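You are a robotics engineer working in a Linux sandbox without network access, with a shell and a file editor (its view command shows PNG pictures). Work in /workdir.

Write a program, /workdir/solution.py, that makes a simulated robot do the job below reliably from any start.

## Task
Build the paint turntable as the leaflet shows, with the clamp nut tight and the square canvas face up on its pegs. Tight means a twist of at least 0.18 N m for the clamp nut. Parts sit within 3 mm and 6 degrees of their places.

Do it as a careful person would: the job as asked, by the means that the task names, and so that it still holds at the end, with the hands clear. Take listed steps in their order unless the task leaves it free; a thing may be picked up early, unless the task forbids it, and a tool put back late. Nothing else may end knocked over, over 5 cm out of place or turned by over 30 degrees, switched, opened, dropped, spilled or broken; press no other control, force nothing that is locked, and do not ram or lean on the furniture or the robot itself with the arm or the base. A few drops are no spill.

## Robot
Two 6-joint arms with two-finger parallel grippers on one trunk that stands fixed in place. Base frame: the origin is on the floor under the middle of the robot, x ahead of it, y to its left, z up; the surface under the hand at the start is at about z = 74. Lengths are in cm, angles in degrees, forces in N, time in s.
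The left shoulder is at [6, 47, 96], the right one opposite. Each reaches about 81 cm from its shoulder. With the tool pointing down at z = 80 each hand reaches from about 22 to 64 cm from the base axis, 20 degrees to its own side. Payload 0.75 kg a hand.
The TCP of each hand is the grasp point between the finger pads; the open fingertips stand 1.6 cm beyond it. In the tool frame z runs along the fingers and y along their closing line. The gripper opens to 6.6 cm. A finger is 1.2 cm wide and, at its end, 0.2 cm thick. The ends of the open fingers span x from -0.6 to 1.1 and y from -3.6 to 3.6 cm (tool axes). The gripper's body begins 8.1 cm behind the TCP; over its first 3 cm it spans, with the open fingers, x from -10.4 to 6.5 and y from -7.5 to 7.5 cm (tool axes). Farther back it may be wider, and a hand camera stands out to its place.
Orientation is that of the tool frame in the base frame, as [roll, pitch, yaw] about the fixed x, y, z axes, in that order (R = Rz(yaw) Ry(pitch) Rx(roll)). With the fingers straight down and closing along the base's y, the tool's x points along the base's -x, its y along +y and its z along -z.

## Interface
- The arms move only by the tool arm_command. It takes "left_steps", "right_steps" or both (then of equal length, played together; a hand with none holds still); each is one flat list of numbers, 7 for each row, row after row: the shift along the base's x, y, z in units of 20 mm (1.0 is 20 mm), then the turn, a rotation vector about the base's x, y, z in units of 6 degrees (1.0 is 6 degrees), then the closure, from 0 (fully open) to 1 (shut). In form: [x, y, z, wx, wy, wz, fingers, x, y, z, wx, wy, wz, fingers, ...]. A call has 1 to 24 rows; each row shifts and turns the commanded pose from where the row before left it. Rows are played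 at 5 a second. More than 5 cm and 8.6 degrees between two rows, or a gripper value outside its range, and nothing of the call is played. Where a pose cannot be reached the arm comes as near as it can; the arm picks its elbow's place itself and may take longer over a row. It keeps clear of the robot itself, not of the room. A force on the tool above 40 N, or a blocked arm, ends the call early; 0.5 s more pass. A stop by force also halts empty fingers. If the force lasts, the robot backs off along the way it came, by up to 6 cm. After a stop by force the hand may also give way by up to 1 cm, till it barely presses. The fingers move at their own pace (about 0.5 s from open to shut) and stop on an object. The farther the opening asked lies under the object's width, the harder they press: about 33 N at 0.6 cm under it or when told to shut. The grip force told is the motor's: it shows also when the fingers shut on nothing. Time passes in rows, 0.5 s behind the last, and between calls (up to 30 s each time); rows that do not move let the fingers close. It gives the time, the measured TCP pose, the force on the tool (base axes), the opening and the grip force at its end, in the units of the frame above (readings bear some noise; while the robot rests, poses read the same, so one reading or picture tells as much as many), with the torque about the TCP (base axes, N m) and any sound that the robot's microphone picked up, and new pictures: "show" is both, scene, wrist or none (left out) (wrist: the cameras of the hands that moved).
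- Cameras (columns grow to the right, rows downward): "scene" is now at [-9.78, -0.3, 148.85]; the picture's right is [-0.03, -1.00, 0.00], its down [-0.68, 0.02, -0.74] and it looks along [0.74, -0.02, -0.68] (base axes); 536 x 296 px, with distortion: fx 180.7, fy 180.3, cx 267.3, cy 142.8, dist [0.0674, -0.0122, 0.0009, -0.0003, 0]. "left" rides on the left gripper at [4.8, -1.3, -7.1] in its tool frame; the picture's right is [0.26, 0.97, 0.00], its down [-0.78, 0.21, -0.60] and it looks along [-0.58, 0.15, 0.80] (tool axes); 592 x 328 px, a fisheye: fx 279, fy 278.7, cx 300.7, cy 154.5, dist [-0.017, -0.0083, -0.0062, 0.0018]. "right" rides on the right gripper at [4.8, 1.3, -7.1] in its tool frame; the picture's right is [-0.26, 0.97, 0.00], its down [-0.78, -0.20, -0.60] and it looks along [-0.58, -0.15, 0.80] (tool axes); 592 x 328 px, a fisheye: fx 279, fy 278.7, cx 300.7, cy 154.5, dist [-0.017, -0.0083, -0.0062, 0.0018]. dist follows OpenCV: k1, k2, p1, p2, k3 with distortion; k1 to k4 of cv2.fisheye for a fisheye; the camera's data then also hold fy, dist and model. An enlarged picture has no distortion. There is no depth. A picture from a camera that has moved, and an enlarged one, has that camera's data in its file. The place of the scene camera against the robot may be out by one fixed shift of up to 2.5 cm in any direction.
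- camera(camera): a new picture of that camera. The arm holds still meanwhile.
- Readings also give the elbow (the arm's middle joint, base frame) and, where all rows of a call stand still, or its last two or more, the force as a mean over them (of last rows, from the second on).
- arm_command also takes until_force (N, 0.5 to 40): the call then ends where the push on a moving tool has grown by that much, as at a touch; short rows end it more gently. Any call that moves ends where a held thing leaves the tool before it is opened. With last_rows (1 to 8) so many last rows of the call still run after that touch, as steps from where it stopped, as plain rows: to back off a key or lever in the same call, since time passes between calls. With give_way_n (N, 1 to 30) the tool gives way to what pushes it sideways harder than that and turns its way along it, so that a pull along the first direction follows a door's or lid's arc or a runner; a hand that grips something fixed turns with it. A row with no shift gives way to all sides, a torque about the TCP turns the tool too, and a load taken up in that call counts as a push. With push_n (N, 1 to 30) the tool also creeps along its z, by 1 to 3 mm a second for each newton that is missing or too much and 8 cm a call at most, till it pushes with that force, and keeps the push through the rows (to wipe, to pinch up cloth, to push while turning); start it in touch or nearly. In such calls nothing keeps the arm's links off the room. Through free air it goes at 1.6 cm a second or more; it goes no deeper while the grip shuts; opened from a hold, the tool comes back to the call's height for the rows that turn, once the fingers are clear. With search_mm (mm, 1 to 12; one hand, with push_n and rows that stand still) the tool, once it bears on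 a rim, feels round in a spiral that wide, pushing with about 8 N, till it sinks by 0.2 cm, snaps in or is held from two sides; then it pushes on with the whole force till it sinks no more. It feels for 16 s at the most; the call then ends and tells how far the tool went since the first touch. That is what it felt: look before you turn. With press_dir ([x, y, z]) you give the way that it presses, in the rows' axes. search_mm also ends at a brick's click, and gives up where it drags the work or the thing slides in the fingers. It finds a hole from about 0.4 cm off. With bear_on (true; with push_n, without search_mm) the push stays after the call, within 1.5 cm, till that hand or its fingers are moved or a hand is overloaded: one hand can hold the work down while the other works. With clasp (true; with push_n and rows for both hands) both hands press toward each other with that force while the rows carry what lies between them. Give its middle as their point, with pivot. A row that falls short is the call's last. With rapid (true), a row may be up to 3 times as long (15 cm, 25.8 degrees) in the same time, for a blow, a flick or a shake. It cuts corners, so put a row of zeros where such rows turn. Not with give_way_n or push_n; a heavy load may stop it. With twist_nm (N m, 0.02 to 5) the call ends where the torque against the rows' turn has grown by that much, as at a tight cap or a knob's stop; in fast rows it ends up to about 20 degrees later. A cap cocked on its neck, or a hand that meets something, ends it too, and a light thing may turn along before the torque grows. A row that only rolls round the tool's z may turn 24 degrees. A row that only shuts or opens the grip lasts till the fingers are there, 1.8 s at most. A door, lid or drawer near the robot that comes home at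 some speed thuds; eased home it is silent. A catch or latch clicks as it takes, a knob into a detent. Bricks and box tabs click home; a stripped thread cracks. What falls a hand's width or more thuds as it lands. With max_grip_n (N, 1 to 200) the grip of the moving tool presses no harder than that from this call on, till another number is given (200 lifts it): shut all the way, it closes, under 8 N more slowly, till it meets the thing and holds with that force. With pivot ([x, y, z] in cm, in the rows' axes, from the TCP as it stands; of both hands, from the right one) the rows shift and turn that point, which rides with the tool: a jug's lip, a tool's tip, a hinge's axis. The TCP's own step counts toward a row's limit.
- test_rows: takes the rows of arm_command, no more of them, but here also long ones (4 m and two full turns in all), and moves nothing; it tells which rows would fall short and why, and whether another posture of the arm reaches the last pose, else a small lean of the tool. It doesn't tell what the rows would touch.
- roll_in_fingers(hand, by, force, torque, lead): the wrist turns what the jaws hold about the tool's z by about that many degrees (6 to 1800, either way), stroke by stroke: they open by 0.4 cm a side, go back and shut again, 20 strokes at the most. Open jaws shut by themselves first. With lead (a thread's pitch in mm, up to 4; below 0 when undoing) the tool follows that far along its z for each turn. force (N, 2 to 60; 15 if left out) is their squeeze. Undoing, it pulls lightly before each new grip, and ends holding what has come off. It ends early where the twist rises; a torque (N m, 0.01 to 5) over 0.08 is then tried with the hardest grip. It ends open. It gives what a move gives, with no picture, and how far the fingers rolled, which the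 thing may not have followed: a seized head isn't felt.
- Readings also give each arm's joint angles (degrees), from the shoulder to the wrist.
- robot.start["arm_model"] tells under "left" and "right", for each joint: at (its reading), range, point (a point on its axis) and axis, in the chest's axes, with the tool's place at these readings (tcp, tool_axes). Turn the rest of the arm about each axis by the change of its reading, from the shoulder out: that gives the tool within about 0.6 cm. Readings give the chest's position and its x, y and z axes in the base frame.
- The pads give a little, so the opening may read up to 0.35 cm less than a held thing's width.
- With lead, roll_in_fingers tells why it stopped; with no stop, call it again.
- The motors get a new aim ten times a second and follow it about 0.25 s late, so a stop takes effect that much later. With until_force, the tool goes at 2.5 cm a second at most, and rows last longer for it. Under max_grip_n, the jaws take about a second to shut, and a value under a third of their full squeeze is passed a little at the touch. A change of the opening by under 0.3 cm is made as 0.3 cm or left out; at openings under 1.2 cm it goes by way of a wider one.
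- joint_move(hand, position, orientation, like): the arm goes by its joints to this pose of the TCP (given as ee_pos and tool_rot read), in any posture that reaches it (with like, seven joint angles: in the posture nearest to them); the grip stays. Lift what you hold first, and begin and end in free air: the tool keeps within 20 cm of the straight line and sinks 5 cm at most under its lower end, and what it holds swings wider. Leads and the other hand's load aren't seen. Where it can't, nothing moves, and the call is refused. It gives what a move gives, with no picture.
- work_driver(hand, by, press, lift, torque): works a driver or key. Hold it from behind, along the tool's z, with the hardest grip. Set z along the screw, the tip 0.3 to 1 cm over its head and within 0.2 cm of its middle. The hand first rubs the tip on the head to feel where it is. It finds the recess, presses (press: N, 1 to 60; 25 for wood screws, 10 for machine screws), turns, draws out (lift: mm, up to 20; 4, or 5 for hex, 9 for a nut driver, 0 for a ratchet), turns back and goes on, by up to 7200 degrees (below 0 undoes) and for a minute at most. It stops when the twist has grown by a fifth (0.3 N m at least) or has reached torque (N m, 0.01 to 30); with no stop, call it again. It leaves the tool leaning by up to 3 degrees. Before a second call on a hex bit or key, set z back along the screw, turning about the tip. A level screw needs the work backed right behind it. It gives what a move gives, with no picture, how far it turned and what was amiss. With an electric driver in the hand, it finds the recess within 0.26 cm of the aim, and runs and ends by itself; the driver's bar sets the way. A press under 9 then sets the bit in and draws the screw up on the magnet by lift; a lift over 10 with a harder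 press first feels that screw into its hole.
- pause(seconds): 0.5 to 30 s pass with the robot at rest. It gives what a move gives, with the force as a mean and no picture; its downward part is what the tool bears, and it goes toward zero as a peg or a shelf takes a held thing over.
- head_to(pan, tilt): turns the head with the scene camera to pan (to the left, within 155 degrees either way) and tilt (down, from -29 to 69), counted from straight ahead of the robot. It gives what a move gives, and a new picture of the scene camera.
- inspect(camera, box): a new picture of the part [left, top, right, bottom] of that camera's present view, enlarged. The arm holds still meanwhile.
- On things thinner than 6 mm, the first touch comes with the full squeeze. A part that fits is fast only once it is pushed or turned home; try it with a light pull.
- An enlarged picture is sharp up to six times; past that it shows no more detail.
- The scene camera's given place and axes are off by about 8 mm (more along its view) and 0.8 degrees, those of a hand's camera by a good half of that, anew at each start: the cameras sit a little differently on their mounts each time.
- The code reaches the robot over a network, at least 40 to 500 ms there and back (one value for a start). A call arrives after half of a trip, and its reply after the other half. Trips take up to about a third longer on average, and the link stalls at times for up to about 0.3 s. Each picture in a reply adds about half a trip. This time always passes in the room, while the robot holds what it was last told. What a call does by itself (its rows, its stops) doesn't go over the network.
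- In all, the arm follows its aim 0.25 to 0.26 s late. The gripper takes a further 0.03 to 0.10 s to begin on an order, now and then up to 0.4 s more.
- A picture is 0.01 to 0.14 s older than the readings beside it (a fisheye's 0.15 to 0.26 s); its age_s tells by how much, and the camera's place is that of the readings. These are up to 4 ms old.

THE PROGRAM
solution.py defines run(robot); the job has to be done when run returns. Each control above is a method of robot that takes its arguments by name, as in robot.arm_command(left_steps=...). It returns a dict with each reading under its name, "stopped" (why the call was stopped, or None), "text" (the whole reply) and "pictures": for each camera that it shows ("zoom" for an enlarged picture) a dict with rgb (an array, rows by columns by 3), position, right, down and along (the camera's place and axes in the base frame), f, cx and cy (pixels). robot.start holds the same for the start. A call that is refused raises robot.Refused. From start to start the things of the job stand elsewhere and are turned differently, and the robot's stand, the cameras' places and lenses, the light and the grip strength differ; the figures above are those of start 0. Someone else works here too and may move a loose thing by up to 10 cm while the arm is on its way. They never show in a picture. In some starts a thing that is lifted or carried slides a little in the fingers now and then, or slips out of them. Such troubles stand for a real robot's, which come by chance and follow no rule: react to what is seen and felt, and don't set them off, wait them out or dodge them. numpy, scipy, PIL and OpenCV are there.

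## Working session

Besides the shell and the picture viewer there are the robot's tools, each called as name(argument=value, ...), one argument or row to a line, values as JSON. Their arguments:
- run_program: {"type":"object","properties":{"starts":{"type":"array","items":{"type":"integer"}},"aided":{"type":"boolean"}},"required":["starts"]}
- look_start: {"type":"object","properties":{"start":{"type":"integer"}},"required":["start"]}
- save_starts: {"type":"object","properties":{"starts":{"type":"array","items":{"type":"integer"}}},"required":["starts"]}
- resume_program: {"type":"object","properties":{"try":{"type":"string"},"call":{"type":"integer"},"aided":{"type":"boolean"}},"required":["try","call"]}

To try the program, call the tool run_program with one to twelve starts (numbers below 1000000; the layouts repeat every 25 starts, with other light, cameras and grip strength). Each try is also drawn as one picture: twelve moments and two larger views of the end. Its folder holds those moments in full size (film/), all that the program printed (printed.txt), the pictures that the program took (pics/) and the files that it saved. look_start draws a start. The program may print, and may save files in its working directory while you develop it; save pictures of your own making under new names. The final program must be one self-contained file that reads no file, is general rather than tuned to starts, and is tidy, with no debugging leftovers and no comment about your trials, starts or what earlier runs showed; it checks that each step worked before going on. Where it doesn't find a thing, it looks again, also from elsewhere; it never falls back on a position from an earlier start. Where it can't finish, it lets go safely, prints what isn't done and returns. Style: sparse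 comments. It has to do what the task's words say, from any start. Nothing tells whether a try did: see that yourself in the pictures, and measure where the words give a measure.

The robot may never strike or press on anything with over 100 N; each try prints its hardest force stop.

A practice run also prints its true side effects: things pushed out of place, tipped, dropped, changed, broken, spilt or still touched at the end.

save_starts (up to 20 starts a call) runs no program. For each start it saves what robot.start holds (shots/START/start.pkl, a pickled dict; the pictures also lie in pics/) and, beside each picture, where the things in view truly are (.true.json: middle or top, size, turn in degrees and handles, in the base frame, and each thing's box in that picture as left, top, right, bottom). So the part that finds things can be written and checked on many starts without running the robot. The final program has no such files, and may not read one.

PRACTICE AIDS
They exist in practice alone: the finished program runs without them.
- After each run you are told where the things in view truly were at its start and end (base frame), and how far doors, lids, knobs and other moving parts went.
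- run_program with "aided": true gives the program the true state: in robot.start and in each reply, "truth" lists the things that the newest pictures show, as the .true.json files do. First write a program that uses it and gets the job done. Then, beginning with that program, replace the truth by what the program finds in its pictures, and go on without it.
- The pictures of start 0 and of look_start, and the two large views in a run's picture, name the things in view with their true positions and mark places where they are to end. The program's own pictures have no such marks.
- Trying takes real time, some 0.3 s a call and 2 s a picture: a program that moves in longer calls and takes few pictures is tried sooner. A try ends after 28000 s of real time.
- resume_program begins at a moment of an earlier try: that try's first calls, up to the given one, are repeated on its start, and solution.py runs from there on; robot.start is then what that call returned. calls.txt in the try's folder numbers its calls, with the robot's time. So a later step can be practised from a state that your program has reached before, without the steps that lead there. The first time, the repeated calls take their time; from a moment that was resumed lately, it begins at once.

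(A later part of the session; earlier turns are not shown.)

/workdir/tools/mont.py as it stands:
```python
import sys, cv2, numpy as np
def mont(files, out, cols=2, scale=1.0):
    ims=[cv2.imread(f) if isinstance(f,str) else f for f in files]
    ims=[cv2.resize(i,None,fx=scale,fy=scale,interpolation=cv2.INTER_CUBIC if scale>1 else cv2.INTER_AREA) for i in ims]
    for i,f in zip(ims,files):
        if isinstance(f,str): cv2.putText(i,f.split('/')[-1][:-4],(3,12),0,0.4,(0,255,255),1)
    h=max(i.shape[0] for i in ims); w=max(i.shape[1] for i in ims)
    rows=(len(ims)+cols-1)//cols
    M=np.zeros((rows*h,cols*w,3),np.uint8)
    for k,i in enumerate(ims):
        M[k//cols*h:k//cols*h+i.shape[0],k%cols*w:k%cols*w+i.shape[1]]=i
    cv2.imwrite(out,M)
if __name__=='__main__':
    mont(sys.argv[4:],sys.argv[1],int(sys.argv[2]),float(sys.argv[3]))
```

```bash
cd /workdir; cat src/d_vision.py; grep -n -v "check_base\|check_rotor" runs/070_start13/log.txt | cut -c1-170 | sed -n '121,200p'
```

```text
# ---------------------------------------------------------------- pictures and outline fitting

class View:
    """A picture; T is the camera's pose as far as it is known, `blind` marks pixels not to be used."""

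    def __init__(self, picture):
        self.rgb = np.asarray(picture["rgb"])
        tone = np.float32(255) * (self.rgb.astype(np.float32) / 255) ** np.float32(0.7)
        self.tone = cv2.GaussianBlur(tone, (0, 0), 0.8)
        axes = np.array([picture["right"], picture["down"], picture["along"]], float).T
        self.T = pose(picture["position"], turn(rotvec(axes)))
        self.f = np.array([picture["f"], picture.get("fy", picture["f"])], float)
        self.centre = np.array([picture["cx"], picture["cy"]], float)
        self.model, self.dist = picture.get("model"), picture.get("dist")
        self.height, self.width = self.rgb.shape[:2]
        self.maps, self.body, self.screen, self.whole = {}, None, None, self
        self.blind = np.zeros((self.height, self.width), np.uint8)
        if self.model == "fisheye":
            self.centre -= 0.5
            v, u = np.mgrid[:self.height, :self.width]
            self.blind[np.hypot(u - self.width / 2, v - self.height / 2) > 0.48 * self.width] = 1

    def project(self, P):
        """Pixels of points given in the camera's axes."""
        if self.model == "fisheye":
            r = np.maximum(np.hypot(P[..., 0], P[..., 1]), 1e-9)
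            t = np.minimum(np.arctan2(r, P[..., 2]), 1.35)
            k, s = self.dist, t * t
            xy = P[..., :2] * (t * (1 + s * (k[0] + s * (k[1] + s * (k[2] + s * k[3])))) / r)[..., None]
        else:
            xy = P[..., :2] / np.maximum(P[..., 2:], 1e-3)
            if self.model:
                s = np.minimum((xy ** 2).sum(-1, keepdims=True), 3.5)
                xy = xy * (1 + s * (self.dist[0] + s * self.dist[1]))
        return self.centre + self.f * xy

    def pixels(self, points):
        return self.project(apply(inv(self.T), points))

    def usable(self, uv, margin=2):
        inside = ((uv >= margin) & (uv <= [self.width - 1 - margin, self.height - 1 - margin])).all(-1)
        at = np.where(inside[..., None], np.rint(uv), 0).astype(int)
        return inside & (self.blind[at[..., 1], at[..., 0]] == 0)

    def sample(self, image, uv):
        uv = uv.astype(np.float32)
        return cv2.remap(image, uv[..., 0], uv[..., 1], cv2.INTER_LINEAR, borderMode=cv2.BORDER_REPLICATE)


class Trace:
    """A body's outline laid over a picture, with the picture's edges found across it."""

    def __init__(self, view, body, T, reach, screen=None):
        eye = view.T[:3, 3]
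        edges = body.edges(apply(inv(T), eye))
        world = moved(T, edges)
        self.all = len(edges)
        uv = view.pixels(world[:, :3])
        keep = view.usable(uv) & ((world[:, :3] - eye) @ view.T[:3, 2] > 1)
        for other in filter(None, (screen, view.screen)):
            keep &= ~other.hides(world[:, :3], eye)
        self.view, self.local, world, self.uv = view, edges[keep, :3], world[keep], uv[keep]
        along = unit(view.pixels(world[:, :3] + 0.01 * world[:, 3:]) - self.uv)
        self.normal = along[:, ::-1] * [1, -1]
        self.shift, self.strength = np.zeros((2, len(along), 4))
        if len(along):
            self.find_edges(along, reach)

    def find_edges(self, along, reach):
        ticks = np.arange(-reach - 2, reach + 3)
        line = self.uv[:, None] + self.normal[:, None] * ticks[:, None]
        colour = sum(self.view.sample(self.view.tone, line + k * along[:, None]) for k in (-1.5, 0, 1.5)) / 3
        slope = np.linalg.norm(colour[:, 2:] - colour[:, :-2], axis=2) / 2
        a, b, c = slope[:, :-2], slope[:, 1:-1], slope[:, 2:]
        peak = np.where((b > a) & (b >= c) & self.view.usable(line[:, 2:-2], 0), b, 0)
        where = ticks[2:-2] + 0.5 * (a - c) / np.minimum(a - 2 * b + c, -1e-6)
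        best = np.argsort(-peak, axis=1)[:, :4]
        self.shift = np.take_along_axis(where, best, 1)
        peak = np.maximum(np.take_along_axis(peak, best, 1) - 1.0, 0)
        self.strength = peak ** 2 / (peak ** 2 + 9.0)

    def across(self, T):
        return ((self.view.pixels(apply(T, self.local)) - self.uv) * self.normal).sum(1)

    def misses(self, T, spread):
        """For each point the distance to its likeliest edge, and how well that edge matches."""
        gap = self.shift - self.across(T)[:, None]
        match = self.strength * np.exp(-0.5 * (gap / spread) ** 2)
        best = match.argmax(1)[:, None]
        return np.take_along_axis(gap, best, 1)[:, 0], np.take_along_axis(match, best, 1)[:, 0]

    def slopes(self, T):
        now = self.across(T)
        return np.array([self.across(nudged(T, x)) - now for x in np.eye(6) * 1e-4]).T * 1e4


class Fit:
    """The pose T at which a body's outline best matches the pictures, held near `prior` by `sigma`."""

    def __init__(self, views, body, start, sigma, reaches=(10, 4), prior=None, screen=None):
        self.T, self.score, self.count, self.seen = start, 0.0, 0, 0.0
        prior = start if prior is None else prior
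        sigma = np.asarray(sigma, float)
        held = np.diag(1 / sigma ** 2) if sigma.ndim == 1 else np.linalg.inv(sigma)
        self.cov = np.linalg.inv(held)
        for reach in reaches:
            traces = [Trace(view, view.body or body, self.T, reach, screen) for view in views]
            whole = sum(t.all for t in traces)
            traces = [t for t in traces if len(t.uv)]
            if sum(len(t.uv) for t in traces) < 12:
                self.score, self.count = 0.0, 0
                return
            J = np.vstack([t.slopes(self.T) for t in traces])
            for spread in np.maximum(reach * np.array([0.6, 0.5, 0.4, 0.3, 0.25, 0.2]), 0.8):
                miss, match = np.hstack([t.misses(self.T, spread) for t in traces])
                weight = match / (2 * spread) ** 2
                normal = J.T @ (J * weight[:, None]) + held
                self.T = nudged(self.T, np.linalg.solve(normal, J.T @ (weight * miss) - held @ offset(self.T, prior)))
        self.cov = np.linalg.inv(normal)
        match = np.hstack([t.misses(self.T, 1.0)[1] for t in traces])
        self.score, self.count, self.seen = match.mean(), len(match), len(match) / whole


def edge_maps(view, slack):
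    """For eight directions, how clearly an edge runs across that direction near each pixel."""
    if slack not in view.maps:
        gx, gy = (cv2.Sobel(view.tone, cv2.CV_32F, a, 1 - a, ksize=3) / 8 for a in (1, 0))
        xx, xy, yy = (cv2.blur((a * b).sum(2), (3, 3)) for a, b in ((gx, gx), (gx, gy), (gy, gy)))
        disc = cv2.getStructuringElement(cv2.MORPH_ELLIPSE, (2 * slack + 1,) * 2)
        maps = []
        for k in range(8):
            c, s = np.float32(np.cos(k * np.pi / 4)), np.float32(np.sin(k * np.pi / 4))
            aligned = np.maximum((xx - yy) * c + 2 * xy * s - 0.6 * (xx + yy), 0) * 2.5
            clear = aligned / (aligned + 25)
            maps.append(0.7 * cv2.dilate(clear, disc) + 0.3 * cv2.blur(clear, (slack + 1 | 1,) * 2))
        view.maps[slack] = np.where(view.blind, 0.25, np.array(maps))
    return view.maps[slack]


def search(view, body, poses, shifts, slack, keep=3, screen=None):
    """The best few of `poses` moved by any of `shifts`, by how much of the outline falls on edges."""
    maps, eye, found = edge_maps(view, slack), view.T[:3, 3], []
    for T in poses:
        world = moved(T, body.edges(apply(inv(T), eye)))
        for other in filter(None, (screen, view.screen)):
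            world = world[~other.hides(world[:, :3], eye)]
        world = world[::len(world) // 150 + 1]
        if not len(world):
            continue
        along = view.pixels(world[:, :3] + 0.01 * world[:, 3:]) - view.pixels(world[:, :3])
        bins = np.rint(np.arctan2(-along[:, 0], along[:, 1]) / (np.pi / 8)).astype(int) % 8
        uv = np.rint(view.pixels(world[None, :, :3] + shifts[:, None])).astype(int)
        at = np.clip(uv, 0, [view.width - 1, view.height - 1])
        score = np.where((at == uv).all(2), maps[bins, at[..., 1], at[..., 0]], 0.2).mean(1)
        for _ in range(keep):
            best = score.argmax()
            found.append((score[best], shifted(T, shifts[best])))
            score[np.abs(uv[:, ::8] - uv[best, ::8]).mean((1, 2)) < slack] = 0
    return [T for _, T in sorted(found, key=lambda item: -item[0])[:keep]]


def lattice(step, *halves):
    return np.array(list(itertools.product(*[step * np.arange(-int(h / step), int(h / step) + 1) for h in halves])))


177: * 479  washer [ 0.09  0.21  3.48 -2.66  0.77 -0.01] 0.69 gap 2.58 [51.83 -4.23 85.39] [([50.9, -3.8, 85.1], 141.0, 3)]
180: * 483  washer [ 0.04 -0.04  2.15 -0.49  0.1  -0.  ] 0.68 gap 2.58 [51.76 -4.52 84.03] [([50.9, -4.1, 83.8], 141.0, 0)]
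183: * 498  washer [-0.15  0.1   0.71 -0.02  0.82  0.01] 0.69 gap 2.58 [51.52 -4.33 82.6 ] [([50.7, -3.9, 82.3], 140.0, 0)]
184:   STOP 499 stopped in row 4 (left hand): the held thing left the tool; the commanded pose is now the measured one
185:Setback: the left arm was stopped: stopped in row 4 (left hand): the held thing left the tool; the commanded pose is now the measured one
186:witness 0.77 2060 [ 0.01  0.   -0.    0.    0.   -0.  ]
189:   survey peg[35.2 14.9 77. ]0.73 clam[47.9 38.8 75.6]0.69 peg[42.3 40.7 76.1]0.68 peg[59.9 39.4 77. ]0.66 peg[51.1 30.8 77. ]0.65 wash[62.6 40.7 75.2]0.36 9.5s
192:   sight_part 515 washer h 0.00 score 0.71[([50.7, -4.0, 81.6], 145.0, 0)] 2.6s
193:## checkpoint s5 call 515 clock 867.2
194:leg clamp nut left [-0.57  0.    1.98] lean 42 True 0.0 [51.59 -4.37 82.1 ]
195:   spot 518 clamp nut True 0.71[47.29 38.56 75.62] tilt 1[([46.8, 39.1, 75.5], -37.0, 0)] 0.5s
196:   spot 518 peg True 0.82[41.34 40.34 76.16] tilt 0[([41.1, 40.9, 76.1], -93.0, 0)] 1.1s
197:   spot 518 peg True 0.87[50.37 29.94 76.97] tilt 1[([50.0, 31.1, 77.0], 105.0, 0)] 0.9s
198:   spot 520 clamp nut True 0.70[47.3  38.3  75.62] tilt 1[([46.8, 39.1, 75.5], -37.0, 0)] 0.3s
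199:   pick 530 True gap 3.08 score 0.80 crooked False [ 0.22 -0.05 -0.5  -0.01 -0.94 -0.04] 38.3s
202: * 534  clamp nut [ 0.03 -0.21  2.24 -0.41  1.03 -0.  ] 0.76 gap 3.0 [51.69 -4.63 84.98] [([50.9, -4.3, 84.7], 35.0, 1)]
205: * 538  clamp nut [ 0.03 -0.07  1.51 -0.27  0.36 -0.  ] 0.74 gap 3.0 [51.67 -4.45 84.29] [([50.9, -4.1, 84.0], 34.0, 0)]
208: * 548  clamp nut [-0.17  0.07  0.82  0.28  0.45  0.01] 0.77 gap 3.0 [51.62 -4.4  83.62] [([50.9, -4.1, 83.3], 34.0, 1)]
211:   sight_part 555 clamp nut h 0.79 score 0.55[([50.8, -4.0, 83.3], 34.0, 0)] 2.6s
212:right [ 131.67   35.    -25.   -130.     45.  ]
217:   sight_part 560 clamp nut h 0.77 score 0.54[([50.8, -4.0, 83.3], 34.0, 0)] 2.6s
218:crank 0.7666748206723497 7 0.0 570
221:   sight_part 573 clamp nut h 0.57 score 0.62[([50.8, -4.0, 83.1], 34.0, 0)] 2.1s
222:crank 0.5719010536104321 7 0.0 582
225:   sight_part 585 clamp nut h 0.36 score 0.60[([50.8, -4.0, 82.9], 34.0, 0)] 3.2s
226:crank 0.3598544109544264 6 0.0 593
229:   sight_part 596 clamp nut h 0.17 score 0.66[([50.8, -4.1, 82.7], 35.0, 0)] 2.8s
230:   push 89 lag 1 z 6.10 r 6.98 twist 0.06
231:   push 67 lag -2 z 5.72 r 7.18 twist 0.04
232:   push 45 lag -1 z 5.80 r 7.30 twist 0.06
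233:   push 23 lag -1 z 5.67 r 7.37 twist 0.08
234:   push 1 lag -1 z 6.01 r 7.17 twist -0.05
235:   push 0 lag -1 z 6.17 r 7.13 twist -0.09
237:   push 87 lag 1 z 5.92 r 7.01 twist -0.03
238:   push 65 lag -0 z 5.86 r 7.16 twist -0.05
239:   push 43 lag -1 z 5.93 r 7.22 twist -0.03
240:   push 21 lag -1 z 5.75 r 7.38 twist 0.02
241:   push 0 lag -1 z 5.84 r 7.34 twist -0.03
243:   push 88 lag 1 z 5.83 r 7.03 twist -0.03
244:   push 66 lag -1 z 5.98 r 7.22 twist 0.01
245:   push 44 lag -0 z 5.91 r 7.15 twist 0.00
246:   push 22 lag -1 z 5.79 r 7.29 twist 0.02
247:   push 0 lag 0 z 5.89 r 7.09 twist 0.02
249:crank 0.1684326954049027 0 0.08 619
252:   sight_part 622 clamp nut h 0.08 score 0.69[([50.8, -4.1, 82.6], 35.0, 0)] 2.3s
253:   push 88 lag 1 z 5.97 r 7.10 twist -0.05
254:   push 66 lag 1 z 5.90 r 6.96 twist -0.04
255:   push 44 lag -1 z 5.77 r 7.33 twist -0.06
256:   push 22 lag -1 z 5.91 r 7.39 twist 0.00
257:   push 0 lag -0 z 5.90 r 7.22 twist 0.01
258:   push 0 lag -0 z 5.95 r 7.21 twist -0.04
260:   push 87 lag 2 z 6.04 r 6.96 twist -0.02
261:   push 65 lag -1 z 5.74 r 7.16 twist -0.01
262:   push 43 lag 2 z 5.78 r 7.20 twist 0.14
263:   push 34 lag 6 z 5.77 r 7.14 twist 0.15
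264:   push 25 lag 10 z 5.78 r 7.09 twist 0.19
265:   push 16 lag 12 z 6.03 r 6.91 twist 0.24
266:   push 7 lag 14 z 5.67 r 6.73 twist 0.43
268:crank 0.07750200384461436 0 0.43333333333333335 648
273:   sight_part 654 clamp nut h 0.09 score 0.52[([50.8, -4.1, 82.5], 38.0, 0)] 2.8s
274:## checkpoint s6 call 654 clock 1170.5
275:leg peg left [-0.33  0.    3.29] lean 26 True 0.0 [44.94 -3.59 80.44]
276:   spot 658 peg True 0.77[59.51 39.23 77.13] tilt 0[([58.7, 39.8, 77.0], 10.0, 0)] 0.4s
277:   spot 660 peg True 0.72[59.66 39.2  77.13] tilt 0[([58.7, 39.8, 77.0], 10.0, 0)] 0.6s
278:   pick 668 True gap 2.17 score 0.68 crooked False [ 0.03  0.02 -0.27  1.27 -1.23 -0.57] 15.7s
281: * 672  peg [-0.41 -0.19  2.83  0.31 -0.61 -0.  ] 0.65 gap 2.24 [44.82 -4.03 85.44] [([43.9, -3.6, 85.3], 2.0, 1)]
284: * 675  peg [-0.01 -0.17  1.79 -0.33  0.12 -0.  ] 0.66 gap 2.24 [45.26 -4.07 84.35] [([44.4, -3.6, 84.2], 2.0, 0)]
287: * 699  peg [-0.   -0.    0.89  0.4  -0.88 -0.  ] 0.67 gap 2.24 [45.2  -3.77 83.5 ] [([44.3, -3.3, 83.4], 2.0, 1)]
290: * 703  peg [ 0.08 -0.17  1.39 -0.14 -2.03 -0.02] 0.66 gap 2.24 [45.25 -3.68 84.  ] [([44.4, -3.2, 83.9], 3.0, 2)]
293: * 721  peg [ 0.   -0.06  0.95 -0.62 -1.59 -0.02] 0.68 gap 2.24 [45.18 -3.48 83.54] [([44.3, -3.0, 83.4], 3.0, 2)]
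296: * 724  peg [-0.02 -0.03  1.57  0.4  -0.69 -0.  ] 0.67 gap 2.24 [45.21 -3.49 84.18] [([44.3, -3.0, 84.1], 4.0, 1)]
299: * 739  peg [ 0.03 -0.04  0.82 -0.6  -2.09 -0.02] 0.65 gap 2.24 [45.22 -3.46 83.44] [([44.3, -3.0, 83.3], 4.0, 3)]
302:   sight_part 746 peg h -0.03 score 0.68[([44.5, -3.0, 82.4], 6.0, 0)] 2.6s
303:leg peg left [-0.46  0.    3.23] lean 34 True 0.0 [52.78  1.76 80.54]
304:   spot 749 peg True 0.79[50.64 30.49 77.11] tilt 1[([50.0, 31.1, 77.0], 105.0, 0)] 0.7s
305:   spot 751 peg True 0.75[50.69 30.43 77.13] tilt 0[([50.0, 31.1, 77.0], 105.0, 0)] 0.4s
306:   pick 756 True gap 2.17 score 0.71 crooked False [ 0.11  0.01 -0.24  0.19 -0.08 -0.13] 15.2s
309: * 760  peg [-0.08 -0.23  2.88  0.35 -0.25  0.  ] 0.69 gap 2.24 [52.58  1.57 85.55] [([51.7, 2.1, 85.4], 124.0, 1)]
312: * 763  peg [-0.06  0.06  1.4   0.92 -0.71 -0.  ] 0.70 gap 2.24 [52.61  1.81 84.05] [([51.8, 2.3, 83.9], 125.0, 1)]
315: * 774  peg [ 0.   -0.01  0.41  1.1  -0.54  0.  ] 0.72 gap 2.24 [52.5   1.78 83.07] [([51.7, 2.3, 82.9], 126.0, 1)]
```

```bash
cd /workdir/runs/070_start13; python ../../tools/mont.py /workdir/tmp/m.png 3 0.9 dbg_{207_spot,221_spot,237_spot,239_spot,255_spot,257_spot,267_held,271_,313_}.jpg; grep -n -v "check_base\|check_rotor" log.txt | cut -c1-170 | sed -n '201,235p'
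```

```text
318:   sight_part 778 peg h -0.07 score 0.66[([51.7, 2.3, 82.4], 125.0, 0)] 2.3s
319:leg peg left [-0.33  0.    3.29] lean 26 True 135.0 [47.7   0.75 80.46]
320:Setback: no hand can push the turntable round
321:witness 0.74 2036 [-0.04 -0.06 -0.    0.    0.01 -0.  ]
324:witness 0.73 2029 [ 0.01 -0.01 -0.    0.    0.01  0.  ]
325:   sight_built 788 peg [ 0.02  0.04 -0.16 -0.18  1.82  0.01] score 0.78[52.36  1.95 82.43][([51.7, 2.3, 82.4], 125.0, 0)] 0.1s
326:   sight_built 788 peg [ 0.01 -0.13  0.02 -1.78  0.72 -0.  ] score 0.76[44.99 -3.48 82.51][([44.5, -3.1, 82.4], 8.0, 0)] 0.1s
327:   sight_built 788 peg [ 0.02  0.05  0.09 -1.75  3.26  0.  ] score 0.38[ 50.41 -10.62  82.55][] 0.1s
328:   sight_built 788 peg [-0.01  0.04  0.23  0.49 -1.55 -0.01] score 0.43[57.53 -5.4  82.8 ][] 0.1s
329:   survey peg[35.2 14.8 77. ]0.73 peg[42.3 40.7 76.1]0.67 5.6s
330:leg peg left [-0.33  0.    3.29] lean 26 True 135.0 [47.53  0.77 80.39]
331:Setback: no hand can push the turntable round
332:witness 0.73 2020 [-0.01  0.   -0.    0.    0.    0.  ]
335:witness 0.73 2004 [ 0.   -0.   -0.   -0.    0.01  0.  ]
336:   sight_built 799 peg [ 0.06  0.04 -0.07 -0.12  0.07  0.  ] score 0.77[52.32  1.95 82.54][([51.7, 2.3, 82.4], 125.0, 0)] 0.1s
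337:   sight_built 799 peg [ 0.01 -0.14  0.03 -2.    0.68 -0.02] score 0.76[44.97 -3.48 82.53][([44.5, -3.1, 82.4], 8.0, 0)] 0.1s
338:   sight_built 799 peg [ 0.02  0.05  0.09 -1.76  3.24  0.  ] score 0.38[ 50.4  -10.62  82.57][] 0.1s
339:   sight_built 799 peg [0.01 0.01 0.73 0.78 5.06 0.12] score 0.45[57.78 -5.44 83.31][] 0.1s
340:   survey peg[35.2 14.8 77. ]0.73 peg[42.3 40.7 76.1]0.67 5.6s
341:leg peg left [-0.33  0.    3.29] lean 26 True 135.0 [47.51  0.78 80.41]
342:Setback: no hand can push the turntable round
343:witness 0.73 2020 [-0.01  0.   -0.    0.    0.    0.  ]
346:witness 0.73 2023 [-0.   -0.   -0.    0.    0.   -0.01]
347:   sight_built 810 peg [ 0.02  0.04 -0.16 -0.1   1.78  0.01] score 0.77[52.34  1.95 82.45][([51.7, 2.3, 82.4], 125.0, 0)] 0.1s
348:   sight_built 810 peg [ 0.01 -0.13  0.04 -1.82  0.54 -0.01] score 0.76[44.96 -3.48 82.54][([44.5, -3.1, 82.4], 8.0, 0)] 0.1s
349:   sight_built 810 peg [ 0.02  0.05  0.09 -1.75  3.32 -0.  ] score 0.38[ 50.39 -10.62  82.57][] 0.1s
350:   sight_built 810 peg [-0.01  0.03  0.23  0.21 -1.44 -0.02] score 0.43[57.51 -5.39 82.82][] 0.1s
351:   survey peg[35.2 14.8 77. ]0.73 peg[42.3 40.7 76.1]0.67 4.4s
352:leg peg left [-0.33  0.    3.29] lean 26 True 135.0 [47.51  0.78 80.41]
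353:Setback: no hand can push the turntable round
354:witness 0.73 2006 [ 0.    0.   -0.    0.    0.   -0.01]
357:witness 0.73 2040 [-0.   -0.   -0.    0.    0.    0.01]
358:   sight_built 821 peg [ 0.07  0.03 -0.06 -0.06  0.07  0.  ] score 0.77[52.33  1.95 82.54][([51.7, 2.3, 82.4], 125.0, 0)] 0.1s
359:   sight_built 821 peg [ 0.01 -0.15  0.04 -1.66  0.61 -0.  ] score 0.76[44.96 -3.48 82.54][([44.5, -3.1, 82.4], 8.0, 0)] 0.1s
360:   sight_built 821 peg [ 0.01  0.04  0.1  -1.49  3.22  0.  ] score 0.38[ 50.39 -10.62  82.59][] 0.1s
```

View /workdir/tmp/m.png

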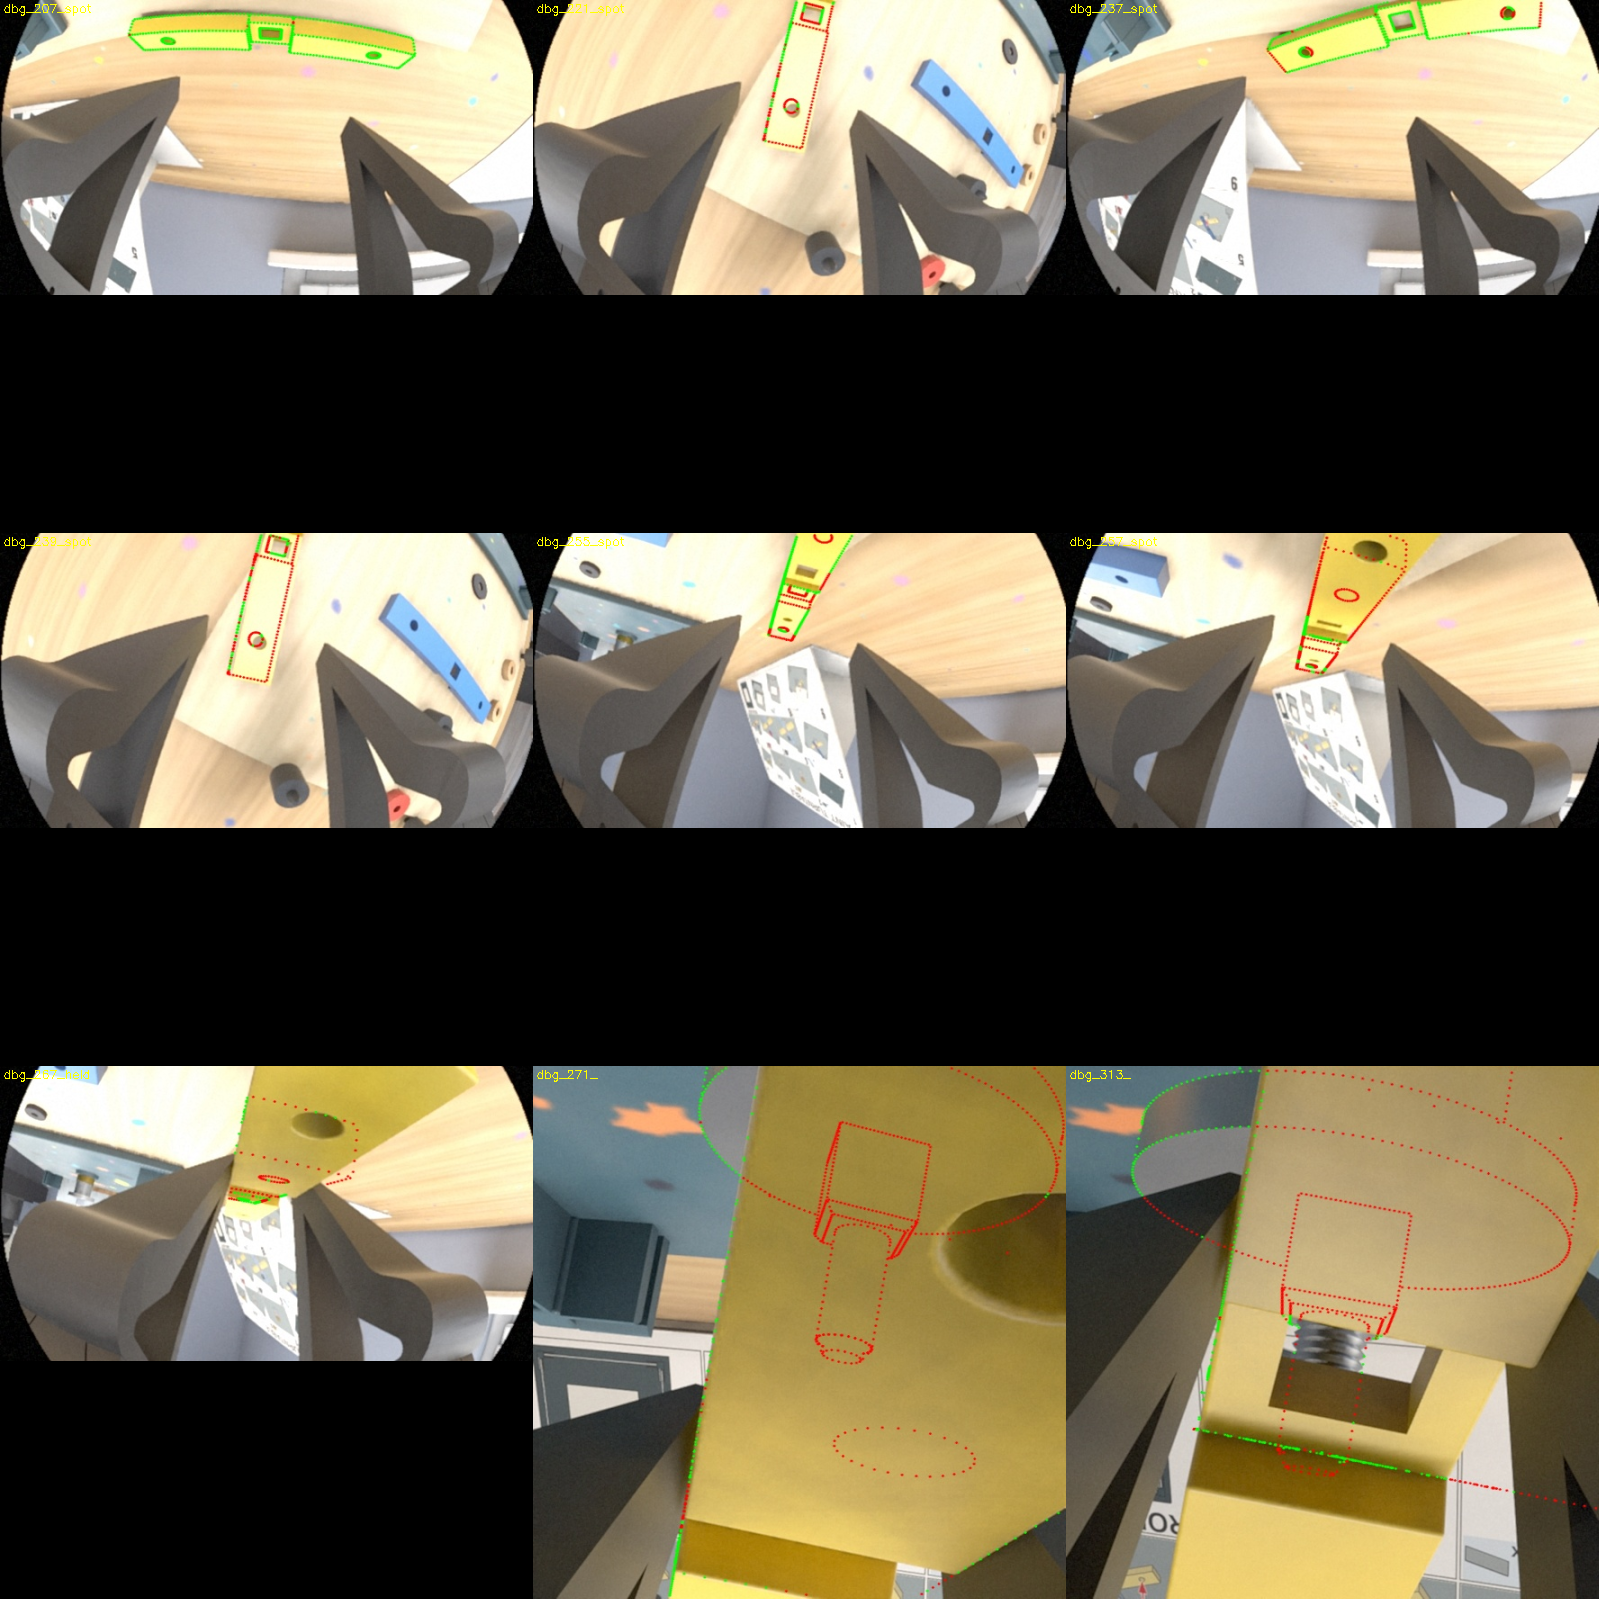

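```bash
cd /workdir; wc -l tmp/mem.txt; awk 'NR>200 && NR<225' tmp/mem.txt | cut -c1-160; grep -n -v "check_base\|check_rotor" runs/070_start17/log.txt | cut -c1-180 | sed -n '/checkpoint s4/,$p' | head -90
```

```text
450 tmp/mem.txt
  RSS %CPU COMMAND
23:10:53
Mem:            3984        3043         792          13         388         941
  RSS %CPU COMMAND
23:11:53
Mem:            3984        3118         722          13         382         865
  RSS %CPU COMMAND
23:12:53
Mem:            3984        3168         682          13         372         816
  RSS %CPU COMMAND
23:13:53
Mem:            3984        3283         534          13         406         701
104:## checkpoint s4 call 312 clock 548.6
105:route 5.042894886071913 15
106:leg washer left [-0.47  0.    1.86] lean 34 True 0.0 [45.86 -8.9  81.64]
107:   spot 316 washer True 0.80[58.16 15.7  75.23] tilt 0[([57.8, 15.2, 75.1], 84.0, 0)] 0.5s
108:   spot 316 peg False 0.65[49.03  9.25 76.97] tilt 1[([48.8, 8.9, 77.0], 112.0, 0)] 0.1s
109:   spot 318 washer True 0.84[58.26 15.64 75.23] tilt 0[([57.8, 15.2, 75.1], 84.0, 0)] 0.4s
110:   pick 328 True gap 2.38 score 0.63 crooked False [ 0.28  0.01 -0.24 -1.32  0.82  0.56] 40.0s
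113: * 332  washer [-0.23 -0.39  3.25 -1.42 -0.03 -0.01] 0.63 gap 2.64 [45.86 -9.25 85.18] [([45.5, -9.2, 85.0], 34.0, 1)]
116: * 335  washer [-0.04 -0.12  2.39 -0.97 -0.64 -0.01] 0.61 gap 2.64 [46.16 -9.05 84.29] [([45.8, -9.0, 84.1], 34.0, 0)]
119: * 353  washer [-0.01  0.1   1.61 -6.08 -4.14 -0.03] 0.67 gap 2.67 [46.09 -8.73 83.55] [([45.7, -8.7, 83.3], 34.0, 7)]
120:Setback: the left arm cannot reach that far
121:set aside 0.9350632274349874 [[ 1.    0.    0.   49.93]
122: [ 0.    1.    0.   15.35]
123: [ 0.    0.    1.   74.9 ]
124: [ 0.    0.    0.    1.  ]]
125:witness 0.70 2101 [-0.02  0.    0.    0.   -0.    0.  ]
128:   survey wash[50.2 15.7 75.1]0.77 clam[43.3 29.2 75.6]0.67 peg[28.1 16.4 76.2]0.67 peg[49.   9.2 77. ]0.65 peg[50.8 34.5 77. ]0.61 peg[32.9 44.4 75.1]0.54 14.0s
129:leg washer left [-0.62  0.    1.79] lean 42 True 0.0 [45.94 -8.68 81.47]
130:   spot 378 washer True 0.78[49.82 15.25 75.23] tilt 0[([50.0, 15.4, 75.1], 9.0, 0)] 0.3s
131:   spot 378 peg True 0.81[48.6   8.42 77.05] tilt 0[([48.8, 8.9, 77.0], 112.0, 0)] 0.6s
132:   spot 380 washer True 0.77[49.83 15.11 75.23] tilt 0[([50.0, 15.4, 75.1], 9.0, 0)] 0.4s
133:   pick 390 True gap 2.37 score 0.46 crooked False [ 0.2  -0.11 -0.2   1.28 -0.42  0.04] 50.4s
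136: * 395  washer [-0.3   0.19  3.37 -1.06 -0.21 -0.01] 0.69 gap 2.67 [45.9  -8.63 85.35] [([45.4, -8.7, 85.0], 64.0, 1)]
139: * 400  washer [ 0.08 -0.06  2.1  -0.27 -0.19 -0.  ] 0.68 gap 2.67 [46.25 -8.84 84.1 ] [([45.8, -8.9, 83.8], 64.0, 0)]
142: * 413  washer [  0.08  -0.02   0.8   -7.69 -12.67  -0.13] 0.68 gap 2.7 [46.13 -8.78 82.77] [([45.8, -8.9, 82.4], 63.0, 15)]
145:   sight_part 427 washer h -0.22 score 0.25[([46.2, -9.2, 82.7], 61.0, 68)] 2.4s
146:Setback: the washer did not stay in its place
147:witness 0.71 2077 [ 0.  0.  0.  0. -0. -0.]
150:   survey clam[43.3 29.2 75.6]0.67 peg[28.1 16.4 76.2]0.67 peg[49.   9.2 77. ]0.66 peg[50.8 34.5 77. ]0.60 peg[32.9 44.4 75.1]0.54 wash[53.3 35.7 75.1]0.33 11.3s
153:   sight_part 443 washer h 0.23 score 0.23[([46.2, -9.2, 82.7], 61.0, 68)] 3.0s
154:route 4.970318198728244 26
155:leg washer left [-0.03  0.    1.86] lean 10 False 0.0 [49.93 15.35 74.9 ]
156:   spot 446 washer True 0.56[50.85 34.78 75.22] tilt 4[] 0.4s
157:   spot 446 clamp nut False 0.67[43.3  29.22 75.62] tilt 2[([43.2, 28.9, 75.5], 26.0, 0)] 0.1s
158:   spot 446 peg True 0.79[50.57 34.6  76.97] tilt 1[([50.6, 34.1, 77.0], -116.0, 0)] 0.3s
159:   spot 448 washer True 0.28[51.45 34.92 74.68] tilt 21[] 0.4s
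160:   pick 448 False 8.5s
161:route 9.80721465948212 26
162:leg washer left [-0.2   0.    1.89] lean 18 False 0.0 [49.93 15.35 74.9 ]
163:   spot 452 washer True 0.42[49.73 33.13 75.23] tilt 1[] 0.5s
164:   spot 452 clamp nut True 0.87[42.84 29.27 75.62] tilt 2[([43.2, 28.9, 75.5], 26.0, 0)] 0.3s
165:   spot 452 peg True 0.78[50.07 34.3  76.97] tilt 0[([50.6, 34.1, 77.0], -116.0, 0)] 0.4s
166:   spot 454 washer True 0.27[50.19 32.92 74.6 ] tilt 18[] 0.5s
167:   pick 454 False 10.5s
168:route inf 2
169:snatch washer [inf inf inf inf inf inf inf inf inf inf inf inf inf inf inf inf inf inf inf inf inf inf inf]
170:snatch washer [inf inf inf inf inf inf inf inf inf inf inf inf inf inf inf inf inf inf inf inf inf inf inf]
171:snatch washer [inf inf inf inf inf inf inf inf inf inf inf inf inf inf inf inf inf inf inf inf inf inf inf]
172:snatch washer [inf inf inf inf inf inf inf inf inf inf inf inf inf inf inf inf inf inf inf inf inf inf inf]
173:shove 40.00000000000001 right 0.5235987755982988 33
176:route inf 2
177:snatch washer [inf inf inf inf inf inf inf inf inf inf inf inf inf inf inf inf inf inf inf inf inf inf inf]
178:snatch washer [inf inf inf inf inf inf inf inf inf inf inf inf inf inf inf inf inf inf inf inf inf inf inf]
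179:snatch washer [inf inf inf inf inf inf inf inf inf inf inf inf inf inf inf inf inf inf inf inf inf inf inf]
180:snatch washer [inf inf inf inf inf inf inf inf inf inf inf inf inf inf inf inf inf inf inf inf inf inf inf]
181:shove 40.00000000000001 right 0.5934119456780721 35
184:route inf 2
185:snatch washer [inf inf inf inf inf inf inf inf inf inf inf inf inf inf inf inf inf inf inf inf inf inf inf]
186:snatch washer [inf inf inf inf inf inf inf inf inf inf inf inf inf inf inf inf inf inf inf inf inf inf inf]
187:snatch washer [inf inf inf inf inf inf inf inf inf inf inf inf inf inf inf inf inf inf inf inf inf inf inf]
188:snatch washer [inf inf inf inf inf inf inf inf inf inf inf inf inf inf inf inf inf inf inf inf inf inf inf]
189:Setback: the washer is out of reach
190:witness 0.71 2024 [-0.01  0.    0.   -0.   -0.    0.  ]
193:   survey clam[43.3 29.2 75.6]0.68 peg[28.1 16.4 76.2]0.66 peg[49.   9.2 77. ]0.66 peg[50.8 34.5 77. ]0.60 peg[32.9 44.4 75.1]0.54 wash[53.3 35.7 75.1]0.33 10.1s
196:   sight_part 481 washer h -0.18 score 0.14[([46.1, -8.7, 82.7], 140.0, 68)] 2.6s
197:route 4.526319524500504 26
198:leg washer left [-0.47  0.    1.86] lean 35 True 0.0 [46.1  -8.94 81.68]
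199:   spot 484 washer True 0.45[51.6  35.81 75.91] tilt 0[] 0.4s
200:   spot 484 clamp nut False 0.68[43.3  29.22 75.62] tilt 2[([43.2, 28.9, 75.5], 26.0, 0)] 0.1s
201:   spot 484 peg True 0.74[50.69 34.84 76.97] tilt 1[([50.6, 34.1, 77.0], -116.0, 0)] 0.3s
202:   spot 486 washer False 0.45[51.6  35.81 75.91] tilt 0[] 0.6s
203:   spot 487 washer True 0.32[51.37 35.9  75.2 ] tilt 15[] 0.5s
204:Setback: the fingers missed the washer
205:witness 0.70 2032 [ 0.  0.  0. -0. -0. -0.]
208:   survey peg[28.1 16.4 76.2]0.67 clam[43.3 29.2 75.6]0.67 peg[49.   9.2 77. ]0.66 peg[50.7 34.6 77. ]0.60 peg[32.9 44.4 75.1]0.55 wash[53.3 36.  74.9]0.32 9.5s
211:   sight_part 512 washer h -0.20 score 0.18[([46.1, -8.7, 82.7], 140.0, 68)] 2.2s
212:route 5.2821302053566965 26
213:leg washer left [-0.03  0.    1.86] lean 10 False 0.0 [49.93 15.35 74.9 ]
214:   spot 515 washer True 0.53[50.73 34.74 75.22] tilt 3[] 0.4s
215:   spot 515 clamp nut False 0.67[43.31 29.22 75.62] tilt 2[([43.2, 28.9, 75.5], 26.0, 0)] 0.1s
216:   spot 515 peg True 0.46[50.46 34.65 76.97] tilt 0[([50.5, 34.2, 77.0], -117.0, 0)] 0.2s
217:   spot 517 washer False 0.53[50.73 34.74 75.22] tilt 3[] 0.3s
218:   spot 518 washer True 0.43[52.56 34.43 75.23] tilt 1[] 0.3s
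219:   pick 518 False 10.0s
220:route 5.20887799155108 26
221:leg washer left [0.12 0.   1.78] lean 2 False 0.0 [39.94 11.34 74.9 ]
222:   spot 521 washer True 0.55[51.16 34.35 75.21] tilt 2[] 0.3s
223:   spot 521 clamp nut False 0.67[43.31 29.22 75.62] tilt 2[([43.2, 28.9, 75.5], 26.0, 0)] 0.1s
224:   spot 521 peg True 0.77[50.49 34.48 76.97] tilt 0[([50.5, 34.2, 77.0], -117.0, 0)] 0.3s
225:   spot 523 washer True 0.34[51.92 34.17 75.23] tilt 1[] 0.3s
```

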